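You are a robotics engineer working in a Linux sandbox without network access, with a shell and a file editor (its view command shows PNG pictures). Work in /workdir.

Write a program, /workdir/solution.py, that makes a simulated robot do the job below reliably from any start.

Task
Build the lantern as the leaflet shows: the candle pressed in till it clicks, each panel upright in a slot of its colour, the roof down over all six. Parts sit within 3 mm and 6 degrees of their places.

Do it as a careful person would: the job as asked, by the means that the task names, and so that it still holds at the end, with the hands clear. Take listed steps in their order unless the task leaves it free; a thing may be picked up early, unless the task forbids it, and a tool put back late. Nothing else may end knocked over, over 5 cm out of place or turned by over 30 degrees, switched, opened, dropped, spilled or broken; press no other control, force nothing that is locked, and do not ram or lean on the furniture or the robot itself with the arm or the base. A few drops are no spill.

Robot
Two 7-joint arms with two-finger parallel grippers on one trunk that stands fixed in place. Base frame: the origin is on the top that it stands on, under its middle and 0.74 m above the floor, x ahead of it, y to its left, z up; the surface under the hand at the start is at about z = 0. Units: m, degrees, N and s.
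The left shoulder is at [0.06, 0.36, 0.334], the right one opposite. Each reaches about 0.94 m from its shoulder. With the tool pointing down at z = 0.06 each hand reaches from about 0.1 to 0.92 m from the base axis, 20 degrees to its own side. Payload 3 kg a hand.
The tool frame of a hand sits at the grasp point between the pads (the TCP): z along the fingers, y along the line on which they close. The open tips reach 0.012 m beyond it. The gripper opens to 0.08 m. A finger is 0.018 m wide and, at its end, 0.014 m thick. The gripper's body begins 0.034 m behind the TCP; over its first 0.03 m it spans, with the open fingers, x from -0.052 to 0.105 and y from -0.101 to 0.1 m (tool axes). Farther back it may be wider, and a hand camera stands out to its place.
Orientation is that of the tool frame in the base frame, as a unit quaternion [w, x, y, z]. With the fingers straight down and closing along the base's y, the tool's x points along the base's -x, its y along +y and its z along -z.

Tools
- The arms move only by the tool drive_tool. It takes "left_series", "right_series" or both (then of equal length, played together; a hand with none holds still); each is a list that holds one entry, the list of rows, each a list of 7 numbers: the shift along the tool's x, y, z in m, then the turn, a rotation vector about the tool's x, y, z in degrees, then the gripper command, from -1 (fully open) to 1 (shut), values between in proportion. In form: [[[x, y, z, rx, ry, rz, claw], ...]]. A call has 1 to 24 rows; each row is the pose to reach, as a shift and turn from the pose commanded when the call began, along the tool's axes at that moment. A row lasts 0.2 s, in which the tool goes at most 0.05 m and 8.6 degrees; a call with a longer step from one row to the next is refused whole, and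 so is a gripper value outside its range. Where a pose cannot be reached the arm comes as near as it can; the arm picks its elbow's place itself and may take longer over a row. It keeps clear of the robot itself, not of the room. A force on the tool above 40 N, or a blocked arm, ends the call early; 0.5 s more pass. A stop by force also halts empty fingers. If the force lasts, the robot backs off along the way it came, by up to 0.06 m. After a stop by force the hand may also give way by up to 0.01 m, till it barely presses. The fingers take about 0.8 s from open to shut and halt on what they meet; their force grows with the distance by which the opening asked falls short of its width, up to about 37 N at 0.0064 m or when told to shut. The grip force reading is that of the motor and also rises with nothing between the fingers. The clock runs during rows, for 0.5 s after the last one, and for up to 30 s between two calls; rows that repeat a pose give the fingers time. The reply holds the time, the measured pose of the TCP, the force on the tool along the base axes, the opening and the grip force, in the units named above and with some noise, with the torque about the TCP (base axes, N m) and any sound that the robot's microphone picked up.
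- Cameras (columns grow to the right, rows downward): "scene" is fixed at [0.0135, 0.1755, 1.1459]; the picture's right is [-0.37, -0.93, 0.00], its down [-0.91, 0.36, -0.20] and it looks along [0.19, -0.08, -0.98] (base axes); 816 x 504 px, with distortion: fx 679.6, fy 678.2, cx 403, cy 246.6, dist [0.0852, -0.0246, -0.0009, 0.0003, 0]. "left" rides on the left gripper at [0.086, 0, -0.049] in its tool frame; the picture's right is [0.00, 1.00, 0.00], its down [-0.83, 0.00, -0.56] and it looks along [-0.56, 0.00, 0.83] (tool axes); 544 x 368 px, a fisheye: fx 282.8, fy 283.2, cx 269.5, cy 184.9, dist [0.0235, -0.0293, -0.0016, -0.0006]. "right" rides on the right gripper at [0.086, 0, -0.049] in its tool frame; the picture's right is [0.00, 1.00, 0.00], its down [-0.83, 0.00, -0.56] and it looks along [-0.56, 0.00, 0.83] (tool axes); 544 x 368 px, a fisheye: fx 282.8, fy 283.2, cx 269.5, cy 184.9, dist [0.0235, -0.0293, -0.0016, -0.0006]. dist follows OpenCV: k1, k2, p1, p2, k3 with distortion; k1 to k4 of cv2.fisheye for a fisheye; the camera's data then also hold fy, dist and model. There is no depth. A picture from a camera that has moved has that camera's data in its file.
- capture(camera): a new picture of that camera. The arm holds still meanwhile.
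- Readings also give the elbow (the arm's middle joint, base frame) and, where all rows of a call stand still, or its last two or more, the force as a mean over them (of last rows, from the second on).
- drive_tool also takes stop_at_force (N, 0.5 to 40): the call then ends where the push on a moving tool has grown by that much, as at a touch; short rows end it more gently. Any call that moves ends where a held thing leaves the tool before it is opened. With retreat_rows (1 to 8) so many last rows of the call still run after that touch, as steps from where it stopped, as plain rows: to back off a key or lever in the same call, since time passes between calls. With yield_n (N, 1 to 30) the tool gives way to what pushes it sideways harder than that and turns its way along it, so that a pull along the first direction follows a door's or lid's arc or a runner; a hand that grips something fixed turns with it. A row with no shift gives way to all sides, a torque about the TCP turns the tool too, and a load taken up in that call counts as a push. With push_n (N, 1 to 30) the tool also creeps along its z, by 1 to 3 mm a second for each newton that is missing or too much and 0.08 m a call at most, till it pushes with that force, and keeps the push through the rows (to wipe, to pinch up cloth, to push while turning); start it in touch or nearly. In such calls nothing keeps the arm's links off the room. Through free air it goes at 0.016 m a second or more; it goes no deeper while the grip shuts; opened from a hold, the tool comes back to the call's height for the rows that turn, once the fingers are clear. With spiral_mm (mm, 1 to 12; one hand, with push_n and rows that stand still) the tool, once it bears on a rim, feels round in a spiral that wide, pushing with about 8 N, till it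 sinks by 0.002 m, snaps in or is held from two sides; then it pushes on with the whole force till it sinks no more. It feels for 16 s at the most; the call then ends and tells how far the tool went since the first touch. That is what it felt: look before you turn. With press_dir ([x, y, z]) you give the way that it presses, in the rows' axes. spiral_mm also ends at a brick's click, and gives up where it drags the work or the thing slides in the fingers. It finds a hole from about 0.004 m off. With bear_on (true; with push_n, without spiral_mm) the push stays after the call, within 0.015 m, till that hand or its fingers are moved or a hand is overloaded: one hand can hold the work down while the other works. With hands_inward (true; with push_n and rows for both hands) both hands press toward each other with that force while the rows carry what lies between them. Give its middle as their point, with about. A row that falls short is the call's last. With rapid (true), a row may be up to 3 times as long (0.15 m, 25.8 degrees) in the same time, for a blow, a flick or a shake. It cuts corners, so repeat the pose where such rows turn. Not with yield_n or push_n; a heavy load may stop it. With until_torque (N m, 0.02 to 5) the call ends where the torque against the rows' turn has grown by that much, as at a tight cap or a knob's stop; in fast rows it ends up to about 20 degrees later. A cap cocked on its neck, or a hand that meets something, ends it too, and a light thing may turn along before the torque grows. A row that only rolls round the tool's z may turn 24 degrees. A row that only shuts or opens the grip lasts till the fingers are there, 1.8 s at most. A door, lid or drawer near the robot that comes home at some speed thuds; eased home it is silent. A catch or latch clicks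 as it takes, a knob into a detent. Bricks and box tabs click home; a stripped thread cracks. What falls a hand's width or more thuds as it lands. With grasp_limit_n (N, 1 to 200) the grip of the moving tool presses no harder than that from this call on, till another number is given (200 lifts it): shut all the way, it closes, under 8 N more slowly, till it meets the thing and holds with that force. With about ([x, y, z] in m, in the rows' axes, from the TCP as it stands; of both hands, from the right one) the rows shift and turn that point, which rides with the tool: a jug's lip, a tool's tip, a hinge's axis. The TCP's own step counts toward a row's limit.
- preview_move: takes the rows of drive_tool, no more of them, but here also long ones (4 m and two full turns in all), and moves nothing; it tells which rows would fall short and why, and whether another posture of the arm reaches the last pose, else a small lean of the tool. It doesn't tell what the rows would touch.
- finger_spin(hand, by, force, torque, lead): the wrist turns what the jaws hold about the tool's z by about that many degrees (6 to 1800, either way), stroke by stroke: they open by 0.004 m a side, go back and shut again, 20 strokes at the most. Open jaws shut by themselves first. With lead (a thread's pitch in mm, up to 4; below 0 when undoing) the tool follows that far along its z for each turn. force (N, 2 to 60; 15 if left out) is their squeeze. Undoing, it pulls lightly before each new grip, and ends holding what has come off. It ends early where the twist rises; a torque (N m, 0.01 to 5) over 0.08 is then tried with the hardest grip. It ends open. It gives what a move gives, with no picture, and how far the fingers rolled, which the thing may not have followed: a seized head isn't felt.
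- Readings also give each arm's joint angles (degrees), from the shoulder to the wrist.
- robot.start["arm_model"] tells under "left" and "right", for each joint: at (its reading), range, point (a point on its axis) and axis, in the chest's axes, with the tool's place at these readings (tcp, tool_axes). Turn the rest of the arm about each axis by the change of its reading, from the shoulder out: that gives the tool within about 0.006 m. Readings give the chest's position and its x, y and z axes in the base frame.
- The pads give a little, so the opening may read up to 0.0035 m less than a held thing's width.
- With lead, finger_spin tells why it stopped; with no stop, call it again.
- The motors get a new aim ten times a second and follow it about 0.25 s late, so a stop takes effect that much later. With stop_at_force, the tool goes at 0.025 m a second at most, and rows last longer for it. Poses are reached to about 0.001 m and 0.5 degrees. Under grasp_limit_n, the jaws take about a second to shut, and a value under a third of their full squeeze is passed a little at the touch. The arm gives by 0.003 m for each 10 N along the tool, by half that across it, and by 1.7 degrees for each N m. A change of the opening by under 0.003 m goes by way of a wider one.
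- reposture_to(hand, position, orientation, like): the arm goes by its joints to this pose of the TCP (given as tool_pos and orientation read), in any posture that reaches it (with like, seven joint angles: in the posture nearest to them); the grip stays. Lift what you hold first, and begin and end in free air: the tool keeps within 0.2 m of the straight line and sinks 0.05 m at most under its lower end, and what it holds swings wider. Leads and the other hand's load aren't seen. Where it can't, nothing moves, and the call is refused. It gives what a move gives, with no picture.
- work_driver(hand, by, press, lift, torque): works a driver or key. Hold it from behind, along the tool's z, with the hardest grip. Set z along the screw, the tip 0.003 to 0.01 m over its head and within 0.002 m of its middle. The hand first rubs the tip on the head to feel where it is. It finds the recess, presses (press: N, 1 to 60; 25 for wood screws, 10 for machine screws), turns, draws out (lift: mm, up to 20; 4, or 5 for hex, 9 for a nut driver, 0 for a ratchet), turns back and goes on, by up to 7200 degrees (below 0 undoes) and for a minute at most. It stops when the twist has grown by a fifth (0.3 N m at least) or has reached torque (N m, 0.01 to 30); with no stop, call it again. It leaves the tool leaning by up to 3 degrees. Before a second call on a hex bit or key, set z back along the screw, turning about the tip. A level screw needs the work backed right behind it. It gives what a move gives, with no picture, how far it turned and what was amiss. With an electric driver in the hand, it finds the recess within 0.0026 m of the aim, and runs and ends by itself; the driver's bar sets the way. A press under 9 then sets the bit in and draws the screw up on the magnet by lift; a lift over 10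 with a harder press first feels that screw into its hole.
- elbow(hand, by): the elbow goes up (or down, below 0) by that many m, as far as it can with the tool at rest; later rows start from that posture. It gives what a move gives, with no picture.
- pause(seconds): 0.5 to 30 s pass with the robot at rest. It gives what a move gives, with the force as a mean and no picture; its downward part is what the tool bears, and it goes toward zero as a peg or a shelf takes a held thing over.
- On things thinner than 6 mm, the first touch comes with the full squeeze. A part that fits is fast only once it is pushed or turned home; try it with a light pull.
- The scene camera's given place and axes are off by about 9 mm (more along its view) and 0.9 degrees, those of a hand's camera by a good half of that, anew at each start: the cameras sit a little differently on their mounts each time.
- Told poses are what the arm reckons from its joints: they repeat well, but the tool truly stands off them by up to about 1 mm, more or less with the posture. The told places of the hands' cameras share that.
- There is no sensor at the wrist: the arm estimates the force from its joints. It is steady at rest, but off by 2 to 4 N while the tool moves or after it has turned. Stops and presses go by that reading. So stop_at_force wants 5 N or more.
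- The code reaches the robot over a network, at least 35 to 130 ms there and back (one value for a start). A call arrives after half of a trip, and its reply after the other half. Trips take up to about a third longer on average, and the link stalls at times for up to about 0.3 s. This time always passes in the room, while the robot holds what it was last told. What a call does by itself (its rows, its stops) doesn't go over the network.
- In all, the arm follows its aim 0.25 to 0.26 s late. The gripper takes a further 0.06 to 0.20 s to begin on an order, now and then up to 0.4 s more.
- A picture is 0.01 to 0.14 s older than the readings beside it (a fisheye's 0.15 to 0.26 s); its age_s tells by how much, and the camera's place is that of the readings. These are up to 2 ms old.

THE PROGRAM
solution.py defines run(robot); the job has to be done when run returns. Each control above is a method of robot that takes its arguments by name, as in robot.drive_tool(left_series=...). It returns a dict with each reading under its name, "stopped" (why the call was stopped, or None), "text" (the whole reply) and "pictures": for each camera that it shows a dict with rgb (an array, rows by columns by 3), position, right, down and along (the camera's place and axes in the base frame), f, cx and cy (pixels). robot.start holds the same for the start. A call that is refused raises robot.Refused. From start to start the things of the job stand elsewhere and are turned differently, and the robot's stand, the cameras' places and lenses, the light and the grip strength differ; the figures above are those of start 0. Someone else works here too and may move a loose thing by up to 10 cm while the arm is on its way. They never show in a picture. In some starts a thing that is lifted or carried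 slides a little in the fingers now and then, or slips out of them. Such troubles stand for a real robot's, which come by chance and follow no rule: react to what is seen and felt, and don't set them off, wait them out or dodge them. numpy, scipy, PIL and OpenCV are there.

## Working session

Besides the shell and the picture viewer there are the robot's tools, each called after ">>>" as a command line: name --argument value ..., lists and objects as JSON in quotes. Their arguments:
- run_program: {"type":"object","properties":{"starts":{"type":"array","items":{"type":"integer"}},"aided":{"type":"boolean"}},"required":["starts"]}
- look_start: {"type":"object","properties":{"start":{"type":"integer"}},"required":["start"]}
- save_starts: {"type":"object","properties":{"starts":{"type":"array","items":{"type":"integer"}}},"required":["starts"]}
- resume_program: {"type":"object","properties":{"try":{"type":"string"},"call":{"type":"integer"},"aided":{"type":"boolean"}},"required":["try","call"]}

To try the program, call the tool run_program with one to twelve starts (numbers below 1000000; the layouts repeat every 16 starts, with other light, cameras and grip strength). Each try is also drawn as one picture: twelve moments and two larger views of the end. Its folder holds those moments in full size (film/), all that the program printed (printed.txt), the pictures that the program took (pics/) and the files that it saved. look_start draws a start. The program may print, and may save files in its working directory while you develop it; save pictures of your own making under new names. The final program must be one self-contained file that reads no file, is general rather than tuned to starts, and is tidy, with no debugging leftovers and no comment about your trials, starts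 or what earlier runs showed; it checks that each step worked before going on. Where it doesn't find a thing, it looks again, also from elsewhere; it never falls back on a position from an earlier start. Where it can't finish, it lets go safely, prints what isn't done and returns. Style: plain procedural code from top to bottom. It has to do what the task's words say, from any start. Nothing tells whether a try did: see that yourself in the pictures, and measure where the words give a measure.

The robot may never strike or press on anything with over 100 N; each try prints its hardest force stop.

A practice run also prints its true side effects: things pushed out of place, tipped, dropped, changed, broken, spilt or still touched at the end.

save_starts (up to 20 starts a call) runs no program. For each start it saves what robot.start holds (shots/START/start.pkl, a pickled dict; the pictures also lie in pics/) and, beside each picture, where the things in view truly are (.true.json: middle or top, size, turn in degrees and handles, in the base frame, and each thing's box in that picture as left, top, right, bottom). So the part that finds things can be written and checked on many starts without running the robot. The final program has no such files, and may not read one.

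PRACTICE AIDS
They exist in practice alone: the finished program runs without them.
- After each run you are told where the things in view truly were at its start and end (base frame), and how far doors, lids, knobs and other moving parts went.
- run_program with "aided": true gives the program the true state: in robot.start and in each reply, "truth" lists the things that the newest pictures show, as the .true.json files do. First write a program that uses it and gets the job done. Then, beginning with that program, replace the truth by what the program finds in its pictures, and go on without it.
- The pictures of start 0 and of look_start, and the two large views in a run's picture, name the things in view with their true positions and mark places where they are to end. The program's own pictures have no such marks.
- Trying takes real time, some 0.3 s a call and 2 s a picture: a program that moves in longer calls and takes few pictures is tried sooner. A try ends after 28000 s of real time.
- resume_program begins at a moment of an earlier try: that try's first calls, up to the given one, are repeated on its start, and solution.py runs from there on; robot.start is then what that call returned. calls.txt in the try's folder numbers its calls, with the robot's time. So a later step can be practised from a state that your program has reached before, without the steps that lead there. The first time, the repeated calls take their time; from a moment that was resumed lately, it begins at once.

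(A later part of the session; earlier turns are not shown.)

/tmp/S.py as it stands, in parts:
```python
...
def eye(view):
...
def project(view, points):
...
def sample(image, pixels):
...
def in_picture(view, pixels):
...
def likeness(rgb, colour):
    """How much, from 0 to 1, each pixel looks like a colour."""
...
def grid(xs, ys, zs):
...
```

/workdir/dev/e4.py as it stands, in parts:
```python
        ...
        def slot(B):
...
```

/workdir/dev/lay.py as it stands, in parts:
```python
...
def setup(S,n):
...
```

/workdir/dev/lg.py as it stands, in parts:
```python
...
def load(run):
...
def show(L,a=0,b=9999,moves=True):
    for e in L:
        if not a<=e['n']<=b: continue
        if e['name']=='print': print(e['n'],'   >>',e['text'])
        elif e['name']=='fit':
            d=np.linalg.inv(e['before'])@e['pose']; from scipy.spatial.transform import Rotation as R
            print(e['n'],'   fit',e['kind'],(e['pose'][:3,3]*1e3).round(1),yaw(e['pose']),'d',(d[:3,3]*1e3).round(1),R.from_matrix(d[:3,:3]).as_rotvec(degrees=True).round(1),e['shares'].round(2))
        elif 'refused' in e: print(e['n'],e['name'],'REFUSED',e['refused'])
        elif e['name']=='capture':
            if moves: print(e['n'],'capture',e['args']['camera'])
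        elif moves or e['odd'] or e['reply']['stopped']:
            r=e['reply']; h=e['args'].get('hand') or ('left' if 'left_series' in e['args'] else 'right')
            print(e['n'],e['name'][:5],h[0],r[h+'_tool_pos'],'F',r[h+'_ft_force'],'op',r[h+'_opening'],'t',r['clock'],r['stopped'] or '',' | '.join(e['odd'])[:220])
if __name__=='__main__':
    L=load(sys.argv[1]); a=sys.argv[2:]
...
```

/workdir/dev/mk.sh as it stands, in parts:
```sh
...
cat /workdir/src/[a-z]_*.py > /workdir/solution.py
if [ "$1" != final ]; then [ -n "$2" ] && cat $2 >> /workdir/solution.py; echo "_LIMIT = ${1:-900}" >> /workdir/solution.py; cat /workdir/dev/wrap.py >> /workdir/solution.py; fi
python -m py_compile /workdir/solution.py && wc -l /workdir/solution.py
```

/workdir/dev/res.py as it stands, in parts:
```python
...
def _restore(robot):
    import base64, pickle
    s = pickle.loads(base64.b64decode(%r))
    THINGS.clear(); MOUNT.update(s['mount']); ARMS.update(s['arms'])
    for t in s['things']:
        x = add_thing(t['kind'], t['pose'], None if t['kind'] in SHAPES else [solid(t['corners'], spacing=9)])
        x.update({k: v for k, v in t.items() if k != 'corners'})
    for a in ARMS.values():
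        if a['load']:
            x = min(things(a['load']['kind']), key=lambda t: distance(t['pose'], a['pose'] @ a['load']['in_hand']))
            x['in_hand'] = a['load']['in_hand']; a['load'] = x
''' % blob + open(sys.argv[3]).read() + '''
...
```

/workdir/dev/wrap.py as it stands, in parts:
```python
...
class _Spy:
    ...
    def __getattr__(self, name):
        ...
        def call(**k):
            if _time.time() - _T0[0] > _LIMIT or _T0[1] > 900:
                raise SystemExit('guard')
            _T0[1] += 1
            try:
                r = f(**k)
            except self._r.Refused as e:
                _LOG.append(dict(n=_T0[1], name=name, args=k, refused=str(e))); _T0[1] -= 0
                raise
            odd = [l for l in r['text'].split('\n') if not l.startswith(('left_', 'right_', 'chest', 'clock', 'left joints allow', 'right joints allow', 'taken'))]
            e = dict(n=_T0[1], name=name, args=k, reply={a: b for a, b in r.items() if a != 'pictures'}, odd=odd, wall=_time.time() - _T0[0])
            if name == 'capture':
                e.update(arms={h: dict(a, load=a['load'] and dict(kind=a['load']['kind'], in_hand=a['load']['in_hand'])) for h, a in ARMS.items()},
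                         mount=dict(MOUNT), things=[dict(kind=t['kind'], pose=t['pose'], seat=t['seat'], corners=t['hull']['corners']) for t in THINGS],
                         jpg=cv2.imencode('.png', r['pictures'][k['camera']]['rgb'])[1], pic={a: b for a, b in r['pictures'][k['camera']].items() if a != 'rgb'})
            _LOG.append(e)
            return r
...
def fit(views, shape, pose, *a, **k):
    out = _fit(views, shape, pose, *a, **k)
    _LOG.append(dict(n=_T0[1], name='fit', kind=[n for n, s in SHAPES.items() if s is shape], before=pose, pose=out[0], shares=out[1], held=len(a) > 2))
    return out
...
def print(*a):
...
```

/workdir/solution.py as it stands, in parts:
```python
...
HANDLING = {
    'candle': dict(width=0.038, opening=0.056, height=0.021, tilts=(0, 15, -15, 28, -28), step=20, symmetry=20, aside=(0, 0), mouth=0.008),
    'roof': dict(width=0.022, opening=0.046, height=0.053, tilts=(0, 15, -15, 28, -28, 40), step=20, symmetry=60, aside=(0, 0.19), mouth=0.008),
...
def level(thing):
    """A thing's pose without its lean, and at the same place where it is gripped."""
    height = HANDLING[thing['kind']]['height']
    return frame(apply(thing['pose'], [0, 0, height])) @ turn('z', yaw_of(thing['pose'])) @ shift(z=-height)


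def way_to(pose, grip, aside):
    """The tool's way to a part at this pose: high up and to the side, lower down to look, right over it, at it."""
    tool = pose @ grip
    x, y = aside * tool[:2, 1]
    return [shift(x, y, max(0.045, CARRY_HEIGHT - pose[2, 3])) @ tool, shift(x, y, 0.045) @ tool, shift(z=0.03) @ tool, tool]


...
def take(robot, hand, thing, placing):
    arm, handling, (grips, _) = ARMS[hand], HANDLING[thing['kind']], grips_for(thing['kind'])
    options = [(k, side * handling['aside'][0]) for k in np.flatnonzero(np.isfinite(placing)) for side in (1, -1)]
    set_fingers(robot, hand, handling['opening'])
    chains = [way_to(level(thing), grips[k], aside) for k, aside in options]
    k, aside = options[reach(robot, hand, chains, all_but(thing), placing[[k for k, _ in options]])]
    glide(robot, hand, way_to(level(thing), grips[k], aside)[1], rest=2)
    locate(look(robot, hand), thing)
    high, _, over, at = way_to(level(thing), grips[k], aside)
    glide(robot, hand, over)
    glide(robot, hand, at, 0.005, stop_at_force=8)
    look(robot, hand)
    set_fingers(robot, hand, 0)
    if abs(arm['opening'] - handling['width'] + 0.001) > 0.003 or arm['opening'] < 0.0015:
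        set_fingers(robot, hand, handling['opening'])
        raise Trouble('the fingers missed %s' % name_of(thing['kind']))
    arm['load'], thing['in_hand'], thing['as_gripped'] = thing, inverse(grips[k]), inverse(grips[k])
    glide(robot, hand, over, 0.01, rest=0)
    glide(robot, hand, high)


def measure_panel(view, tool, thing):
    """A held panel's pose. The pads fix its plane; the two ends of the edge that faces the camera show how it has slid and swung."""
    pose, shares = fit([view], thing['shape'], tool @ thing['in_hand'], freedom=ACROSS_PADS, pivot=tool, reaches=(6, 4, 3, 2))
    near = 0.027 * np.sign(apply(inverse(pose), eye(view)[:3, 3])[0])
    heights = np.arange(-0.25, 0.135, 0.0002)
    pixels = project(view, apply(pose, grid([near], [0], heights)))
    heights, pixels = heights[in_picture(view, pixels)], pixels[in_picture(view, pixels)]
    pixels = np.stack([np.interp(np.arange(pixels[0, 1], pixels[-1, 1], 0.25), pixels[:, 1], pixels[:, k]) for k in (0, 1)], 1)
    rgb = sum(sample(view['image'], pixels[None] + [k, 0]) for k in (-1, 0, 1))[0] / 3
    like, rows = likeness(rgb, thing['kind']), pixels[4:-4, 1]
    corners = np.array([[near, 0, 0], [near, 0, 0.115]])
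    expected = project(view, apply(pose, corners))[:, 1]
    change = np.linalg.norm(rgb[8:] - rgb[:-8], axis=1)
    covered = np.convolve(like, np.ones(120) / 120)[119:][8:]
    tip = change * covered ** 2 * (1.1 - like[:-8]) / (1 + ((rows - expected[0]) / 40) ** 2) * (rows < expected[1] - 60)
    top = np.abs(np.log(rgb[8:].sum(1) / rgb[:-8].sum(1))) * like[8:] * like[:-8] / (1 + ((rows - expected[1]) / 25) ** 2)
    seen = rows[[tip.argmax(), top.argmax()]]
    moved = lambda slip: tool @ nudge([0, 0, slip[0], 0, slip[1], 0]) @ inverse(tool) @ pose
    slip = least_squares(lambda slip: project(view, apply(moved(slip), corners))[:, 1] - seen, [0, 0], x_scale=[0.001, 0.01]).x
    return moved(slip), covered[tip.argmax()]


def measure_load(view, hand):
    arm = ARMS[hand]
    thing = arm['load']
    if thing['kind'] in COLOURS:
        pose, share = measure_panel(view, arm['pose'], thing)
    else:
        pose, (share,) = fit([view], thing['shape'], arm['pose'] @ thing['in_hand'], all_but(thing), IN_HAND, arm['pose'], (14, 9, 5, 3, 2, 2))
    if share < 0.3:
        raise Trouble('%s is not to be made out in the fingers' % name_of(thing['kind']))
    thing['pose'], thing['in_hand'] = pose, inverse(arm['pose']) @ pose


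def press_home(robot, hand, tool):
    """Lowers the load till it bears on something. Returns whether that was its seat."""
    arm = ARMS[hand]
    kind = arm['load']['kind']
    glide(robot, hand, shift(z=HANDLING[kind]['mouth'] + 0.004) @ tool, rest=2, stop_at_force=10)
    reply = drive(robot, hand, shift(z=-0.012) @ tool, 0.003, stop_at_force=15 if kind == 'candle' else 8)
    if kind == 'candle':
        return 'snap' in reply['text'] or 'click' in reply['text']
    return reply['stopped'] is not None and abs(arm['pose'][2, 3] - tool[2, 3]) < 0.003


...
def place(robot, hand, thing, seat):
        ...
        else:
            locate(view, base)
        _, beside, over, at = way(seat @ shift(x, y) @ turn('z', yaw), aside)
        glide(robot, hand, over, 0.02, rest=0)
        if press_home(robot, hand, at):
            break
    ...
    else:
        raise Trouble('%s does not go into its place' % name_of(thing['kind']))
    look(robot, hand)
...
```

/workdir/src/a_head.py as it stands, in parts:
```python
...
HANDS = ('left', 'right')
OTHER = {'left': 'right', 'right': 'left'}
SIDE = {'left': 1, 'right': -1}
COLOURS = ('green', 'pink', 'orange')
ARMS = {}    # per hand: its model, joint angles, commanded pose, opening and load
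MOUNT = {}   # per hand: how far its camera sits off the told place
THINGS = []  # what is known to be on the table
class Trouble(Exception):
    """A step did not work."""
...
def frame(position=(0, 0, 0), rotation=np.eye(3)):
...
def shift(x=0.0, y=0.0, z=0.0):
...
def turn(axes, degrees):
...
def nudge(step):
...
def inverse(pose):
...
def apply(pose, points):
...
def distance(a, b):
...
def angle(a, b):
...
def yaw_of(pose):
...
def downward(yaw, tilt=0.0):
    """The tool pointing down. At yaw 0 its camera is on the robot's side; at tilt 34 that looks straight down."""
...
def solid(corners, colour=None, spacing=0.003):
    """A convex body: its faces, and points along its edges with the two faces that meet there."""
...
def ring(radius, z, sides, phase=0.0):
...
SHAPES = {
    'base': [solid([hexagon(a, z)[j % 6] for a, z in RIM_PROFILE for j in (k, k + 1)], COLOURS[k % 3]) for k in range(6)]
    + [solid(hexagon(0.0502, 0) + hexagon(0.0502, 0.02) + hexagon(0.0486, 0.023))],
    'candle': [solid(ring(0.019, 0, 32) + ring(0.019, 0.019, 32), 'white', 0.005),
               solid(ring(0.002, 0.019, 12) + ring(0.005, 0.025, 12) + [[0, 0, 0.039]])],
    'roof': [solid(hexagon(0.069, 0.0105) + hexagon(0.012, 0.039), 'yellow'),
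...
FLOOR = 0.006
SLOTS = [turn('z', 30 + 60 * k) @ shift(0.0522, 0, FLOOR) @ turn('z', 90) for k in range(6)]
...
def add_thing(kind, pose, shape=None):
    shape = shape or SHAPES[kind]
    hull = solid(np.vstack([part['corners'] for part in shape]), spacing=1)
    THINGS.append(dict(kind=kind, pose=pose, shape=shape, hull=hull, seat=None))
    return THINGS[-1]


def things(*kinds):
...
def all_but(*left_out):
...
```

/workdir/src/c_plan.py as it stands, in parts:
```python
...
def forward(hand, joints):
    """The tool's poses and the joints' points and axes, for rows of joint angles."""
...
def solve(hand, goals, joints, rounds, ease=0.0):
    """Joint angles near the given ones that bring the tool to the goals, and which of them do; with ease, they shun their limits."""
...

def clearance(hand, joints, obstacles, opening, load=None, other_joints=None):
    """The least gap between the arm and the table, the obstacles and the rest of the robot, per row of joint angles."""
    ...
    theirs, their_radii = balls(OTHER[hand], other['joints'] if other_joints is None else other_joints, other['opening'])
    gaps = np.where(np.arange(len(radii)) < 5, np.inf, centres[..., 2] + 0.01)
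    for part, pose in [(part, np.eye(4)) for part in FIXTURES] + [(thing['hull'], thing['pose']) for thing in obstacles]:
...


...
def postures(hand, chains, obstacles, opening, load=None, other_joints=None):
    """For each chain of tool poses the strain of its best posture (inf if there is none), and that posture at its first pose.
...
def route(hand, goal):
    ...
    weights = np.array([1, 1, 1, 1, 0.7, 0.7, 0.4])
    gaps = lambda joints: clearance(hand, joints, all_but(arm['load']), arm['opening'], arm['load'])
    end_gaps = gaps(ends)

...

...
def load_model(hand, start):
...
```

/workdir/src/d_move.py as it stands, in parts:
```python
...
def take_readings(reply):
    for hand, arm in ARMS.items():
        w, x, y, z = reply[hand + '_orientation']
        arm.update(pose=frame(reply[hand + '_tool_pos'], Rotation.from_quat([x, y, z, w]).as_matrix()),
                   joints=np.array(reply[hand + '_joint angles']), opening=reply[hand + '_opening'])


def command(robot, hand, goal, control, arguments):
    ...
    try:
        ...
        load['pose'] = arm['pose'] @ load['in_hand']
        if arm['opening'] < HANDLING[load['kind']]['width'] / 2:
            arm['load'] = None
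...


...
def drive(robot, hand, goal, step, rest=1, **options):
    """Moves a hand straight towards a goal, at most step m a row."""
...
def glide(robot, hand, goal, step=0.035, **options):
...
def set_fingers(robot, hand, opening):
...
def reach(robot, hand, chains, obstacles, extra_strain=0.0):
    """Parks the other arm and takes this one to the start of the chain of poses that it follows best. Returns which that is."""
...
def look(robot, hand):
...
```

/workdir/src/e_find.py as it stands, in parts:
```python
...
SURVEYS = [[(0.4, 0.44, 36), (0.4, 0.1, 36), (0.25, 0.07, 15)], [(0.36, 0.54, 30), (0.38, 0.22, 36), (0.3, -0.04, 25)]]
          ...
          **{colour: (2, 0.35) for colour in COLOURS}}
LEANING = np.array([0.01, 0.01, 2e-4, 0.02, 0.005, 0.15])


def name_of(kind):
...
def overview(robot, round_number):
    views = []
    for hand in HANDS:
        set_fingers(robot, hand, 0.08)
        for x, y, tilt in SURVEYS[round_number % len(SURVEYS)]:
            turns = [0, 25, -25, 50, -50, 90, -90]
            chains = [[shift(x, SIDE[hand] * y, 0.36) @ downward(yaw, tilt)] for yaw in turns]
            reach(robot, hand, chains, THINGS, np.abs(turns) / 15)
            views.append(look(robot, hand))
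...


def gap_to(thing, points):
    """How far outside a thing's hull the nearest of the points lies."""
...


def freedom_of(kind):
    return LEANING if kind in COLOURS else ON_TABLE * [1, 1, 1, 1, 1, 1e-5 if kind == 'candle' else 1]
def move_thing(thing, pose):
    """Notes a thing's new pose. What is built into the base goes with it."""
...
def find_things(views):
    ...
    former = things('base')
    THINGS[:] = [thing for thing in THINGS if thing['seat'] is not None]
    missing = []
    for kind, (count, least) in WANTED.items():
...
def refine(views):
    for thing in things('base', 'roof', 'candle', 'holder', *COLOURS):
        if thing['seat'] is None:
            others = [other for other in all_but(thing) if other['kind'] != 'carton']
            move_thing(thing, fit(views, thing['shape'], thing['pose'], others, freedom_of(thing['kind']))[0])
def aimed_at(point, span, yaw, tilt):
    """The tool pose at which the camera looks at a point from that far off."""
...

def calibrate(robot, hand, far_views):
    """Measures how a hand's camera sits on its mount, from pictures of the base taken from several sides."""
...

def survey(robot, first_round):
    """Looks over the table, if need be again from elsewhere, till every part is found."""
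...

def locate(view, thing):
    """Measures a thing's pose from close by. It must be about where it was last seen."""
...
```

View /workdir/view/a.png

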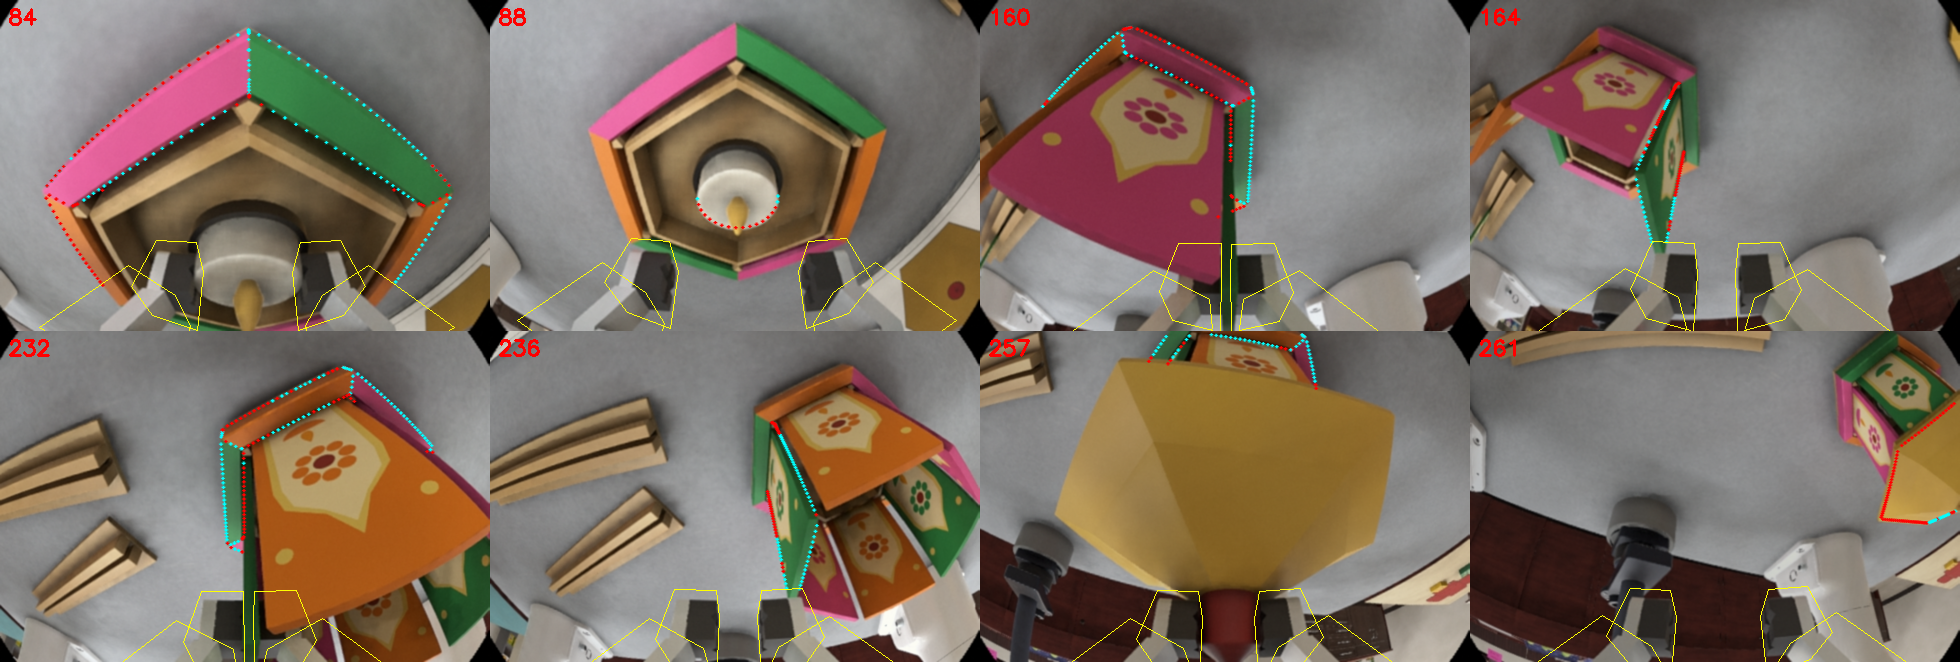

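```bash
cd /workdir; mkdir -p old; cp -r src old/src_a; cat > src/f_job.py <<'E'

# ---------------------------------------------------------------- choosing grips

# Per part: its width in the fingers, their opening, the height and tilts of the grip, the step between the grip's turns, the turn after
# which the part looks the same, how far to the side the hand looks from when taking and when placing it, and how deep its seat is.
HANDLING = {
    'candle': dict(width=0.038, opening=0.053, height=0.021, tilts=(0, 15, -15, 28, -28), step=20, symmetry=20, aside=(0, 0), depth=0.008),
    'roof': dict(width=0.022, opening=0.046, height=0.053, tilts=(0, 15, -15, 28, -28, 40), step=20, symmetry=60, aside=(0, 0.19), depth=0.008),
    **{colour: dict(width=0.0035, opening=0.024, height=0.101, tilts=(0, 10, -10), step=180, symmetry=180, aside=(0.028, 0.028), depth=0.017)
       for colour in COLOURS}}
# The leaflet's steps: the candle, three panels side by side, the other three, the roof.
STEPS = [('candle', shift(z=FLOOR))] + [(COLOURS[k % 3], SLOTS[k]) for k in (5, 4, 3, 2, 1, 0)] + [('roof', shift(z=0.113))]
CARRY_HEIGHT = 0.145


def open_steps():
    return [(kind, seat) for kind, seat in STEPS
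            if not any(thing['seat'] is not None and distance(thing['seat'], seat) < 0.01 for thing in things(kind))]


def loose(*kinds):
    return [thing for thing in things(*kinds) if thing['seat'] is None]


def riders(host):
    """The parts that stand in the base or in a holder."""
    return [thing for thing in things('candle', *COLOURS) if is_upright(thing) and gap_to(host, thing['pose'][:3, 3]) < 0]


def level(thing):
    """A thing's pose without its lean, and at the same place where it is gripped."""
    height = HANDLING[thing['kind']]['height']
    return frame(apply(thing['pose'], [0, 0, height])) @ turn('z', yaw_of(thing['pose'])) @ shift(z=-height)


def way_to(pose, grip, aside):
    """The tool's way to a part at this pose: high up and to the side, lower down to look, right over it, at it."""
    tool = pose @ grip
    x, y = aside * tool[:2, 1]
    return [shift(x, y, max(0.045, CARRY_HEIGHT - pose[2, 3])) @ tool, shift(x, y, 0.045) @ tool, shift(z=0.03) @ tool, tool]


def outward(host, seat, grip):
    """The sides along the grip's y from which a seat can be approached."""
    across = (seat @ grip)[:2, 1] @ seat[:2, 3]
    return (np.sign(across),) * 2 if host['kind'] == 'base' and abs(across) > 0.02 else (1, -1)


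def grips_for(kind):
    """The tool poses, in a part's frame, at which it can be held, and how awkward each is."""
    handling = HANDLING[kind]
    options = [(yaw, tilt) for tilt in handling['tilts'] for yaw in range(0, 360, handling['step'])]
    return [shift(z=handling['height'] + abs(tilt) / 20000) @ downward(yaw, tilt) for yaw, tilt in options], np.abs(options)[:, 1] / 25


def taking_ways(thing, onward=()):
    """Every way to a standing part, two for each grip, each going on through the given shifts."""
    aside = HANDLING[thing['kind']]['aside'][0]
    ways = [way_to(level(thing), grip, side * aside) for grip in grips_for(thing['kind'])[0] for side in (1, -1)]
    return [way + [step @ way[-1] for step in onward] for way in ways]


def in_the_way_of(thing):
    return all_but(thing, *(things('base') if thing['seat'] is not None else []))


def taking_strain(hand, thing, onward=()):
    """Per grip, the least strain with which a hand takes a standing part."""
    return postures(hand, taking_ways(thing, onward), in_the_way_of(thing), HANDLING[thing['kind']]['opening'])[0].reshape(-1, 2).min(1)


def placing_strain(hand, kind, host, seat, thing=None):
    """Per grip, the least strain with which a part that is held so goes into a seat, turned whichever way fits."""
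    handling, (grips, awkwardness) = HANDLING[kind], grips_for(kind)
    ways = [way_to(host['pose'] @ seat, grip, side * handling['aside'][1]) for grip in grips for side in outward(host, seat, grip)]
    strain = postures(hand, ways, all_but(thing, host), handling['width'] + 0.01)[0]
    strain = strain.reshape(len(handling['tilts']), 360 // handling['symmetry'], -1, 2)
    return np.broadcast_to(strain.min((1, 3))[:, None], strain.shape[:3]).ravel() + awkwardness


def plan(thing, seat):
    """The least strain with which a standing part gets to its seat, the hand that takes it, and the strain each grip brings later on.

    A panel may pass from one hand to the other by way of a holder."""
    taking = {hand: taking_strain(hand, thing) for hand in HANDS}
    placing = {hand: placing_strain(hand, thing['kind'], things('base')[0], seat, thing) for hand in HANDS}
    options = [(hand, placing[hand]) for hand in HANDS]
    if thing['kind'] in COLOURS:
        options += [(hand, grips_for(thing['kind'])[1] + placing[OTHER[hand]].min() + 25) for hand in HANDS]
    return min([((taking[hand] + later).min(), hand, later) for hand, later in options], key=lambda option: option[0])


# ---------------------------------------------------------------- taking and placing

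# How far off the measured seat a part is set at each try: x, y and turn.
TRIES = [(0, 0, 0), (0, 0, 0), (0, 0, 1), (0, 0, -1), (0.001, 0, 0), (-0.001, 0, 0), (0, 0.001, 0), (0, -0.001, 0)]
IN_HAND = np.array([0.004, 0.001, 0.002, 0.01, 0.04, 0.01])
ACROSS_PADS = np.array([1e-5, 0.001, 1e-5, 0.004, 1e-5, 1e-5])


def close_on(robot, hand, thing, grip, width):
    """Shuts the fingers and checks that they hold something of that width."""
    arm = ARMS[hand]
    before = arm['opening']
    set_fingers(robot, hand, 0)
    if abs(arm['opening'] - width + 0.001) > 0.003 or arm['opening'] < 0.0015:
        set_fingers(robot, hand, before)
        raise Trouble('the fingers missed %s' % name_of(thing['kind']))
    arm['load'] = thing
    thing.update(in_hand=inverse(grip), width=width)


def let_go(robot, hand):
    thing, ARMS[hand]['load'] = ARMS[hand]['load'], None
    set_fingers(robot, hand, thing['width'] + 0.012)


def seize(robot, hand, thing, later_strain, onward=()):
    """Grips a standing part. Returns the way that the hand came by."""
    handling = HANDLING[thing['kind']]
    set_fingers(robot, hand, handling['opening'])
    chosen = reach(robot, hand, taking_ways(thing, onward), in_the_way_of(thing), np.repeat(later_strain, 2))
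    glide(robot, hand, taking_ways(thing)[chosen][1], rest=2, stop_at_force=15)
    locate(look(robot, hand), thing if thing['seat'] is None else things('base')[0])
    way = taking_ways(thing)[chosen]
    glide(robot, hand, way[2], stop_at_force=10)
    glide(robot, hand, way[3], 0.005, stop_at_force=8)
    close_on(robot, hand, thing, grips_for(thing['kind'])[0][chosen // 2], handling['width'])
    return way


def take(robot, hand, thing, later_strain):
    high, _, over, _ = seize(robot, hand, thing, later_strain)
    glide(robot, hand, over, 0.01, rest=0)
    glide(robot, hand, high)


def measure_panel(view, tool, thing):
    """A held panel's pose. The pads fix its plane; the two ends of the edge that faces the camera show how it has slid and swung."""
    pose, shares = fit([view], thing['shape'], tool @ thing['in_hand'], freedom=ACROSS_PADS, pivot=tool, reaches=(6, 4, 3, 2))
    near = 0.027 * np.sign(apply(inverse(pose), eye(view)[:3, 3])[0])
    pixels = project(view, apply(pose, grid([near], [0], np.arange(-0.25, 0.135, 0.0002))))
    pixels = pixels[in_picture(view, pixels)]
    pixels = np.stack([np.interp(np.arange(pixels[0, 1], pixels[-1, 1], 0.25), pixels[:, 1], pixels[:, k]) for k in (0, 1)], 1)
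    rgb = sum(sample(view['image'], pixels[None] + [k, 0]) for k in (-1, 0, 1))[0] / 3
    like, rows = likeness(rgb, thing['kind']), pixels[4:-4, 1]
    corners = np.array([[near, 0, 0], [near, 0, 0.115]])
    expected = project(view, apply(pose, corners))[:, 1]
    change = np.linalg.norm(rgb[8:] - rgb[:-8], axis=1)
    covered = np.convolve(like, np.ones(120) / 120)[119:][8:]
    tip = change * covered ** 2 * (1.1 - like[:-8]) / (1 + ((rows - expected[0]) / 40) ** 2) * (rows < expected[1] - 60)
    top = np.abs(np.log(rgb[8:].sum(1) / rgb[:-8].sum(1))) * like[8:] * like[:-8] / (1 + ((rows - expected[1]) / 25) ** 2)
    seen = rows[[tip.argmax(), top.argmax()]]
    moved = lambda slip: tool @ nudge([0, 0, slip[0], 0, slip[1], 0]) @ inverse(tool) @ pose
    slip = least_squares(lambda slip: project(view, apply(moved(slip), corners))[:, 1] - seen, [0, 0], x_scale=[0.001, 0.01]).x
    return moved(slip), covered[tip.argmax()]


def measure_load(view, hand):
    arm = ARMS[hand]
    thing = arm['load']
    if thing['kind'] in COLOURS:
        pose, share = measure_panel(view, arm['pose'], thing)
    else:
        pose, (share,) = fit([view], thing['shape'], arm['pose'] @ thing['in_hand'], all_but(thing), IN_HAND, arm['pose'], WIDE)
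    print('.held', thing['kind'], (inverse(thing['in_hand']) @ inverse(arm['pose']) @ pose)[:3, 3].round(4), angle(arm['pose'] @ thing['in_hand'], pose), share)
    if share < 0.3:
        raise Trouble('%s is not to be made out in the fingers' % name_of(thing['kind']))
    thing['pose'], thing['in_hand'] = pose, inverse(arm['pose']) @ pose


def press_home(robot, hand, tool):
    """Lowers the load till it bears on something. Returns whether that was its seat."""
    arm = ARMS[hand]
    kind = arm['load']['kind']
    glide(robot, hand, shift(z=HANDLING[kind]['depth'] + 0.004) @ tool, rest=2, stop_at_force=10)
    reply = drive(robot, hand, shift(z=-0.012) @ tool, 0.003, stop_at_force=15 if kind == 'candle' else 8)
    if kind == 'candle':
        return 'snap' in reply['text'] or 'click' in reply['text']
    return reply['stopped'] is not None and abs(arm['pose'][2, 3] - tool[2, 3]) < 0.003


def place(robot, hand, host, seats):
    """Sets a hand's load into the base or a holder, at whichever of the seats suits best. Returns False if it reaches none."""
    arm = ARMS[hand]
    thing, handling = arm['load'], HANDLING[arm['load']['kind']]
    seats = [seat @ turn('z', yaw) for seat in seats for yaw in range(0, 360, handling['symmetry'])]
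    options = [(seat, side * handling['aside'][1]) for seat in seats for side in outward(host, seat, inverse(thing['in_hand']))]
    way = lambda seat, aside: way_to(host['pose'] @ seat, inverse(thing['in_hand']), aside)
    ways = [way(*option) for option in options]
    if not ways or np.isinf(postures(hand, ways, all_but(thing, host), arm['opening'], thing)[0]).all():
        return False
    seat, aside = options[reach(robot, hand, ways, all_but(thing, host))]
    for x, y, yaw in TRIES:
        glide(robot, hand, way(seat, aside)[1], rest=2, stop_at_force=15)
        view = look(robot, hand)
        measure_load(view, hand)
        locate(view, host, with_panels=thing['kind'] == 'roof')
        _, beside, over, at = way(seat @ shift(x, y) @ turn('z', yaw), aside)
        glide(robot, hand, over, 0.02, rest=0, stop_at_force=15)
        if press_home(robot, hand, at):
            break
        drive(robot, hand, shift(z=over[2, 3] - arm['pose'][2, 3]) @ arm['pose'], 0.015, rest=0)
    else:
        raise Trouble('%s does not go into its place' % name_of(thing['kind']))
    if thing['kind'] in COLOURS:
        locate(look(robot, hand), host)
    let_go(robot, hand)
    thing['pose'], thing['seat'] = host['pose'] @ seat, seat if host['kind'] == 'base' else None
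    glide(robot, hand, over, 0.015, rest=0)
    glide(robot, hand, beside, rest=2)
    view = look(robot, hand)
    if thing['kind'] in COLOURS and fit([view], thing['shape'], thing['pose'], all_but(thing), LEANING / 5)[1][0] < 0.3:
        thing['seat'] = None
        raise Trouble('%s did not stay in its place' % name_of(thing['kind']))
    glide(robot, hand, shift(z=max(0, 0.17 - beside[2, 3])) @ beside, rest=0)
    return True


def stand_in_holder(robot, hand, taker):
    """Stands a held panel in a holder, at a free place from which the taker can get it. Returns whether there was one."""
    thing = ARMS[hand]['load']
    for holder in things('holder'):
        others = [(inverse(holder['pose']) @ panel['pose'])[0, 3] for panel in riders(holder) if panel is not thing]
        seats = [shift(x, 0, FLOOR) for x in np.linspace(-0.09, 0.09, 9) if all(abs(x - other) > 0.065 for other in others)]
        if place(robot, hand, holder, [seat for seat in seats if placing_strain(taker, thing['kind'], holder, seat, thing).min() < 6]):
            return True
    return False


# ---------------------------------------------------------------- making room

def slide(group, offset):
    for thing in group:
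        thing['pose'] = offset @ thing['pose']


def hardships(host):
    """How hard it is for the better hand to get at each open slot of the base, or at each panel in a holder."""
    if host['kind'] == 'base':
        strains = [[placing_strain(hand, kind, host, seat).min() for hand in HANDS] for kind, seat in open_steps() if kind in COLOURS]
    else:
        strains = [[taking_strain(hand, panel).min() for hand in HANDS] for panel in riders(host)]
    return np.array([min(*pair, 20) for pair in strains])


def drag(robot, host, offset):
    """Slides the base or a holder over the table, by a part that stands in it. Returns whether a hand could get at one."""
    group, onward = [host] + riders(host), [offset, shift(z=0.04) @ offset]
    options = [(taking_strain(hand, part, onward).min() + 40 * distance(part['pose'], host['pose']), hand, part)
               for part in riders(host) for hand in HANDS]
    strain, hand, part = min(options, key=lambda option: option[0], default=(np.inf, None, None))
    if np.isinf(strain):
        return False
    tool = seize(robot, hand, part, grips_for(part['kind'])[1], onward)[-1]
    held = part['pose']
    try:
        glide(robot, hand, offset @ tool, 0.005, stop_at_force=12)
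    finally:
        part['pose'] = held
        slide(group, frame(ARMS[hand]['pose'][:3, 3] - tool[:3, 3]) @ shift(z=tool[2, 3] - ARMS[hand]['pose'][2, 3]))
        if ARMS[hand]['load']:
            let_go(robot, hand)
    glide(robot, hand, shift(z=0.045) @ offset @ tool, 0.015, rest=2)
    locate(look(robot, hand), host)
    glide(robot, hand, shift(z=max(0.045, 0.17 - tool[2, 3])) @ offset @ tool, rest=0)
    return True


def make_room(robot, host):
    """Where the base or a holder stands too near the robot for the hands to get at it, slides it a little way off."""
    now = hardships(host)
    if not (now > 6).any():
        return
    if host['kind'] == 'base':
        shifts = [point for radius in (0.025, 0.045, 0.07) for point in ring(radius, 0, 12) if point[0] > -0.001]
    else:
        shifts = [step * host['pose'][:3, 1] for step in (-0.035, -0.02, 0.02, 0.035) if abs(host['dragged'] + step) < 0.04]
    group, options = [host] + riders(host), []
    for step in shifts:
        slide(group, frame(step))
        if all(gap_between(host, other) > 0.012 for other in all_but(*group)):
            options.append((hardships(host).sum() + 60 * np.linalg.norm(step), step))
        slide(group, inverse(frame(step)))
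    for hardship, step in sorted(options, key=lambda option: option[0])[:3]:
        print('PLAN drag', host['kind'], now.round(1), np.round(step, 3), round(hardship, 1))
        if hardship < now.sum() - 2 and drag(robot, host, frame(step)):
            host['dragged'] += step @ host['pose'][:3, 1]
            return


# ---------------------------------------------------------------- the job

def fetch(robot, kind, seat):
    """Takes the part for a step: of two panels the one that leaves the easier work for the opposite slot. Returns whether it could."""
    parts = [part for part in loose(kind) if is_upright(part)]
    plans = [plan(part, seat) for part in parts]
    later = [plan(part, turn('z', 180) @ seat)[0] for part in parts[::-1]] if len(parts) == 2 else [0]
    for now, _, part in sorted(zip(plans, later, parts), key=lambda option: min(option[0][0], 200) + min(option[1], 100)):
        print('PLAN', kind, part['pose'][:2, 3].round(3), now[1], round(now[0], 1))
        if np.isfinite(now[0]):
            take(robot, now[1], part, now[2])
            return True
    return False


def deliver(robot, hand, first_choice=None):
    """Builds a hand's load in. A panel whose slot only the other hand reaches is stood in a holder for it."""
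    kind = ARMS[hand]['load']['kind']
    seats = [first_choice] if first_choice is not None else [seat for step, seat in open_steps() if step == kind]
    if not (place(robot, hand, things('base')[0], seats) or kind in COLOURS and stand_in_holder(robot, hand, OTHER[hand])):
        raise Trouble('the %s hand cannot bring %s to its place' % (hand, name_of(kind)))


def holding():
    return [hand for hand in HANDS if ARMS[hand]['load']]


def build(robot):
    """Does the leaflet's steps that are still open. A panel that cannot be had yet waits for the others."""
    for hand in holding():
        deliver(robot, hand)
    roomy = False
    for _ in range(2 * len(STEPS)):
        steps = open_steps()
        if not steps:
            return
        if steps[0][0] in COLOURS:
            steps = [(kind, seat) for kind, seat in steps if kind in COLOURS]
            for host in [] if roomy else things('base', 'holder'):
                make_room(robot, host)
            roomy = True
        for kind, seat in steps if steps[0][0] in COLOURS else steps[:1]:
            if fetch(robot, kind, seat):
                deliver(robot, holding()[0], seat)
                break
        else:
            raise Trouble('neither hand can get %s' % name_of(steps[0][0]))


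def inspect(robot):
    """Looks at the finished lantern from two sides and checks that the roof is down and straight."""
    base, roof = things('base')[0], things('roof')[0]
    hand = min(HANDS, key=lambda hand: distance(ARMS[hand]['pose'], base['pose']))
    views = look_around(robot, hand, apply(base['pose'], [0, 0, 0.08]), [(0.27, (-15, 0)), (0.27, (-15, 0))])
    move_thing(base, fit(views, base['shape'], base['pose'], all_but(base))[0])
    pose, shares = fit(views, roof['shape'], roof['pose'], all_but(roof), np.array([0.01] * 3 + [0.1] * 3))
    print('PLACED roof', (inverse(roof['pose']) @ pose)[:3, 3].round(4), round(angle(pose, roof['pose']), 1), shares.round(2))
    if shares.max() < 0.4 or distance(pose, roof['pose']) > 0.003 or angle(pose, roof['pose']) > 4:
        roof.update(pose=pose, seat=None)
        raise Trouble('the roof does not sit right')


def rise(robot):
    for hand, arm in ARMS.items():
        if arm['pose'][2, 3] < 0.3:
            drive(robot, hand, shift(z=0.32 - arm['pose'][2, 3]) @ arm['pose'], 0.04)


def run(robot):
    THINGS.clear()
    for hand in HANDS:
        ARMS[hand] = dict(model=load_model(hand, robot.start), claw=-1.0, load=None, shunned=[])
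        MOUNT[hand] = np.zeros(6)
    take_readings(robot.start)
    for attempt in range(4):
        try:
            rise(robot)
            survey(robot, attempt)
            build(robot)
            inspect(robot)
            break
        except Trouble as trouble:
            print(trouble)
    rise(robot)
E
python - <<'E'
def sub(f,a,b):
    s=open(f).read(); assert a in s,(f,a); open(f,'w').write(s.replace(a,b,1))
f='src/a_head.py'
sub(f,"for part in shape]), spacing=1)\n    THINGS.append(dict(kind=kind, pose=pose, shape=shape, hull=hull, seat=None))","for part in shape]), spacing=0.02 if kind in SHAPES else 0.05)\n    THINGS.append(dict(kind=kind, pose=pose, shape=shape, hull=hull, seat=None, dragged=0.0))")
s=open(f).read().rstrip('\n')+'''


def is_upright(thing):
    return thing['pose'][2, 2] > 0.98


def gap_to(thing, points):
    """How far outside a thing's hull the nearest of the points lies."""
    planes = thing['hull']['planes'] @ inverse(thing['pose'])
    return (np.asarray(points) @ planes[:, :3].T + planes[:, 3]).max(-1).min()


def gap_between(one, other):
    return min(gap_to(a, apply(b['pose'], b['hull']['edges'][:, 0])) for a, b in ((one, other), (other, one)))

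'''
open(f,'w').write(s)
f='src/e_find.py'
s=open(f).read(); i=s.index('def gap_to'); j=s.index('def freedom_of'); s=s[:i]+s[j:]
i=s.index('def calibrate'); j=s.index('def survey')
s=s[:i]+'''def look_around(robot, hand, point, stations):
    """Pictures of a point from different sides, one for each station: a distance and the tilts to choose from."""
    views, used = [], []
    for span, tilts in stations:
        options = [(yaw, tilt) for yaw in range(0, 360, 30) for tilt in tilts]
        nearness = [sum(6 * max(0, 1 - angle(turn('z', yaw), turn('z', other)) / 110) for other in used) for yaw, _ in options]
        used.append(options[reach(robot, hand, [[aimed_at(point, span, *option)] for option in options], THINGS, np.array(nearness))][0])
        views.append(look(robot, hand))
    return views


def calibrate(robot, hand, far_views):
    """Measures how a hand's camera sits on its mount, from pictures of the base."""
    base = things('base')[0]
    views = look_around(robot, hand, apply(base['pose'], [0, 0, 0.02]), [(0.24, (15, 30)), (0.17, (0, 15, -15)), (0.2, (0, 15, 30, -15))])
    views += [view for view in far_views if view['hand'] == hand]
    pose, shares = fit(views, base['shape'], base['pose'], all_but(base), reaches=(20, 14, 10, 7, 5, 3, 2, 2), calibrate=hand)
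    if shares[:3].min() < 0.4:
        MOUNT[hand] = np.zeros(6)
        raise Trouble('the base did not look as expected')
    move_thing(base, pose)


'''+s[j:]
i=s.index('def locate')
s=s[:i]+'''def locate(view, thing, with_panels=False):
    """Measures a thing's pose from close by, if need be helped by the panels that stand in it. It must be about where it was last seen."""
    panels = [panel for panel in things(*COLOURS) if with_panels and panel['seat'] is not None]
    shape = thing['shape'] + [solid(apply(panel['seat'], panel['shape'][0]['corners']), panel['kind']) for panel in panels]
    pose, (share,) = fit([view], shape, thing['pose'], all_but(thing, *panels), freedom_of(thing['kind']), reaches=WIDE)
    if share < 0.35:
        raise Trouble('%s is not where it was' % name_of(thing['kind']))
    move_thing(thing, pose)

'''
s=s.replace("LEANING = np.array([0.01, 0.01, 2e-4, 0.02, 0.005, 0.15])\n","LEANING = np.array([0.01, 0.01, 2e-4, 0.02, 0.005, 0.15])\nWIDE = (14, 9, 5, 3, 2, 2)\n")
s=s.replace('''    for hand in HANDS:
        set_fingers(robot, hand, 0.08)
        for x, y, tilt in SURVEYS[round_number % len(SURVEYS)]:
            turns = [0, 25, -25, 50, -50, 90, -90]
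            chains = [[shift(x, SIDE[hand] * y, 0.36) @ downward(yaw, tilt)] for yaw in turns]
''','''    for side in HANDS:
        hand = OTHER[side] if ARMS[side]['load'] else side
        set_fingers(robot, hand, 0.08)
        for x, y, tilt in SURVEYS[round_number % len(SURVEYS)]:
            turns = [0, 25, -25, 50, -50, 90, -90]
            chains = [[shift(x, SIDE[side] * y, 0.36) @ downward(yaw, tilt)] for yaw in turns]
''')
s=s.replace("if thing['seat'] is not None]\n    missing","if thing['seat'] is not None or is_held(thing)]\n    missing")
s=s.replace("        if thing['seat'] is None:\n            others","        if thing['seat'] is None and not is_held(thing):\n            others")
s=s.replace("def freedom_of","def is_held(thing):\n    return any(arm['load'] is thing for arm in ARMS.values())\n\n\ndef freedom_of")
open(f,'w').write(s)
sub('src/d_move.py',"HANDLING[load['kind']]['width'] / 2","load['width'] / 2")
sub('src/c_plan.py',"    gaps = lambda joints: clearance(hand, joints, all_but(arm['load']), arm['opening'], arm['load'])","    gaps = lambda joints: clearance(hand, joints, all_but(arm['load']), arm['opening'], arm['load'], floor=0.09)")
sub('src/c_plan.py',"def clearance(hand, joints, obstacles, opening, load=None, other_joints=None):","def clearance(hand, joints, obstacles, opening, load=None, other_joints=None, floor=-0.01):")
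sub('src/c_plan.py',"centres[..., 2] + 0.01)","centres[..., 2] - floor)")
sub('dev/wrap.py',"kind=[n for n, s in SHAPES.items() if s is shape]","kind=[n for n, s in SHAPES.items() if s[0] is shape[0]]")
sub('dev/wrap.py',"in_hand=a['load']['in_hand'])","in_hand=a['load']['in_hand'], width=a['load']['width'])")
sub('dev/res.py',"x['in_hand'] = a['load']['in_hand'];","x.update(in_hand=a['load']['in_hand'], width=a['load']['width']);")
E
cat > dev/mock.py <<'E'
from lib import *; from lay import *
import time,copy
from scipy.spatial.transform import Rotation as R
class Refused(Exception): pass
class Mock:
    """Kinematic stand-in: the world is the program's own belief."""
    Refused=Refused
    def __init__(s,S,n,mod=None):
        s.S=S; s.start=setup(S,n)
        if mod: mod(S)
        s.world=list(S.THINGS); s.q={h:np.array(s.start[h+'_joint angles']) for h in S.HANDS}; s.open={h:.08 for h in S.HANDS}
        s.calls=0; s.pics=0; s.clock=0; s.mingap=1; s.width=0
    def reply(s,stopped=None,text=''):
        r=dict(stopped=stopped,text=text); s.calls+=1
        if s.calls>1500: raise SystemExit('calls')
        for h in s.S.HANDS:
            T=s.S.forward(h,s.q[h])[0][0]; x,y,z,w=R.from_matrix(T[:3,:3]).as_quat()
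            r.update({h+'_tool_pos':T[:3,3],h+'_orientation':[w,x,y,z],h+'_joint angles':s.q[h],h+'_opening':s.open[h],h+'_ft_force':[0,0,0]})
        return r
    def capture(s,camera): s.pics+=1; return dict(pictures={camera:None})
    def reposture_to(s,hand,position,orientation,like):
        s.clock+=.9+np.abs(np.array(like)-s.q[hand]).max()/35; s.q[hand]=np.array(like); return s.reply()
    def drive_tool(s,left_series=None,right_series=None,stop_at_force=None,**k):
        S=s.S; h='left' if left_series else 'right'; rows=(left_series or right_series)[0]; assert 1<=len(rows)<=24
        T0=S.forward(h,s.q[h])[0][0]; prev=np.zeros(6); s.clock+=.5+.2*len(rows); t=S.ARMS[h]['load']
        for row in rows:
            d=np.array(row[:6])-prev; prev=np.array(row[:6]); assert np.linalg.norm(d[:3])<=.05 and np.linalg.norm(d[3:])<=8.6,(d,)
            G=T0@S.frame(row[:3],R.from_rotvec(row[3:6],degrees=True).as_matrix())
            if t and stop_at_force:
                P=G@t['in_hand']; z=S.apply(P,t['hull']['corners'])[:,2].min() if t['kind']!='roof' else P[2,3]
                over=[w['kind'] for w in S.things('base','holder') if S.gap_to(w,[*P[:2,3],.01])<0]
                floor=0 if not over else .111 if t['kind']=='roof' else .006
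                if z<floor-.0015:
                    s.q[h]=S.solve(h,S.shift(z=floor-z)@G,s.q[h][None],15)[0][0]; return s.reply('force','heard: snap')
            q,ok=S.solve(h,G,s.q[h][None],15); s.q[h]=q[0]
            if not ok[0]: return s.reply()
            want=.04*(1-row[6]); s.open[h]=want if want>1e-6 else (t['width'] if t else s.width)-.0005
        return s.reply()
def trial(S,n,mod=None,quiet=False):
    m=Mock(S,n,mod); out=[]
    S.print=lambda *a: out.append(' '.join(map(str,a)))
    S.make_view=lambda hand,*a: dict(hand=hand)
    def find(views):
        S.THINGS[:]=m.world; return []
    S.find_things=find
    def fit(views,shape,pose,*a,calibrate=None,**k):
        if calibrate: S.MOUNT[calibrate]=np.ones(6)*1e-9
        return pose,np.ones(len(views))
    if not hasattr(S,'_close'): S._close=S.close_on
    def close(robot,hand,thing,grip,width): m.width=width; S._close(robot,hand,thing,grip,width)
    S.close_on=close
    S.measure_panel=lambda view,tool,thing:(tool@thing['in_hand'],1)
    S.fit=fit; t=time.time(); S.run(m)
    built=sum(t['seat'] is not None for t in S.THINGS)
    if not quiet: print(n,'built',built,'calls',m.calls,'pics',m.pics,'clock %.0f cpu %.0f'%(m.clock,time.time()-t),' '.join('{%s}'%o[10:] if 'drag' in o else o.split()[-2][0]+o.split()[-1] for o in out if o.startswith('PLAN')),[o for o in out if not o.startswith(('PLA','.'))],flush=True)
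    return built,out
if __name__=='__main__':
    S=build()
    for n in map(int,sys.argv[1:]): trial(S,n)
E
cat > dev/mockall.sh <<'E'
export OMP_NUM_THREADS=1; cd /workdir/dev; (python mock.py 0 1 2 3 4 5 6 7 > /tmp/m1.txt 2>&1 &  python mock.py 8 9 10 11 12 13 14 15 > /tmp/m2.txt 2>&1; wait); cat /tmp/m1.txt /tmp/m2.txt | cut -c1-500
E
bash dev/mockall.sh
```

```text
0 built 8 calls 222 pics 52 clock 355 cpu 47 l1.2 {holder [ 3.5 20.   0.4] [0.035 0.001 0.   ] 5.0} r1.8 r0.5 l3.3 r0.8 r0.5 r0.6 l1.4 l1.5 ['there is no free way for the left arm', 'there is no free way for the left arm', 'there is no free way for the left arm', 'there is no free way for the left arm', 'the left hand cannot get where it is needed', 'there is no free way for the left arm']
1 built 8 calls 198 pics 44 clock 322 cpu 22 r2.0 r1.6 r0.6 r3.5 l0.8 l1.3 r1.0 l1.8 []
2 built 8 calls 188 pics 44 clock 296 cpu 23 l0.4 l0.3 r1.1 r0.6 r1.1 r0.4 r1.1 l1.1 []
3 built 8 calls 185 pics 44 clock 303 cpu 26 r1.3 r1.3 l0.9 l0.5 l0.5 l0.4 r0.8 r2.6 ['there is no free way for the left arm']
4 built 8 calls 206 pics 46 clock 326 cpu 48 r1.0 {base [ 0.8 20.   2.8  0.2  0.1  0.1] [0.045 0.    0.   ] 5.0} r1.5 l1.4 r2.7 r0.4 r0.9 r0.4 l1.5 []
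5 built 6 calls 198 pics 53 clock 327 cpu 21 l3.1 l0.6 l0.7 r5.4 linf r6.8 linf l0.9 linf linf linf linf ['neither hand can get the orange panel', 'neither hand can get the orange panel', 'neither hand can get the orange panel', 'neither hand can get the orange panel']
6 built 8 calls 182 pics 44 clock 294 cpu 26 l0.5 l0.4 l0.4 r0.8 r0.5 r0.7 l1.2 r1.3 []
7 built 8 calls 192 pics 44 clock 313 cpu 21 l1.8 r2.5 l1.3 l1.3 l1.4 l0.8 r2.9 r1.7 []
8 built 8 calls 199 pics 46 clock 322 cpu 41 l0.6 {base [20.  20.   3.1  0.2  0.3  0.4] [0.061 0.035 0.   ] 9.2} l1.7 l3.0 r1.7 r1.2 l0.7 l3.6 r2.9 []
9 built 8 calls 210 pics 46 clock 336 cpu 42 l0.5 {base [ 3.3  0.6  0.4  0.4 20.  20. ] [0.061 0.035 0.   ] 10.3} r3.7 l1.0 r2.6 l0.8 l2.9 l4.8 r2.0 []
10 built 6 calls 201 pics 53 clock 338 cpu 22 r1.4 {holder [ 0.3 20.   0.2] [-0.019 -0.006 -0.   ] 21.7} {holder [ 0.3 20.   0.2] [-0.033 -0.01  -0.   ] 23.3} l1.0 r1.7 r0.7 linf r1.3 linf l3.6 linf {holder [20] [-0.019 -0.006 -0.   ] 21.2} {holder [20] [-0.033 -0.01  -0.   ] 22.1} linf {holder [20] [-0.019 -0.006 -0.   ] 21.2} {holder [20] [-0.033 -0.01  -0.   ] 22.1} linf {holder [20] [-0.019 -0.006 -0.   ] 21.2} {holder [20] [-0.033 -0.01  -0.   ] 22.1} linf ['neither hand can get the orange 
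11 built 8 calls 204 pics 50 clock 329 cpu 27 l1.7 r0.8 r0.5 r0.4 r1.7 l0.7 l0.6 r0.8 l1.9 ['there is no free way for the left arm', 'the right hand cannot get where it is needed']
12 built 8 calls 190 pics 44 clock 312 cpu 21 l0.2 l0.5 l0.4 l0.6 r3.5 l0.9 l1.6 r2.6 []
13 built 8 calls 184 pics 44 clock 291 cpu 21 l1.0 r0.8 r0.5 r1.2 l0.9 l0.5 l0.4 l2.4 []
14 built 8 calls 194 pics 44 clock 311 cpu 21 l0.5 l0.3 l2.3 r4.5 r1.6 l1.2 l0.4 l1.8 []
15 built 8 calls 205 pics 46 clock 331 cpu 47 l1.9 {base [ 0.1  0.2  0.2  0.2  0.3 20. ] [0.039 0.022 0.   ] 3.9} l0.3 l3.1 r1.4 r4.2 l1.4 l1.9 r2.5 []
```

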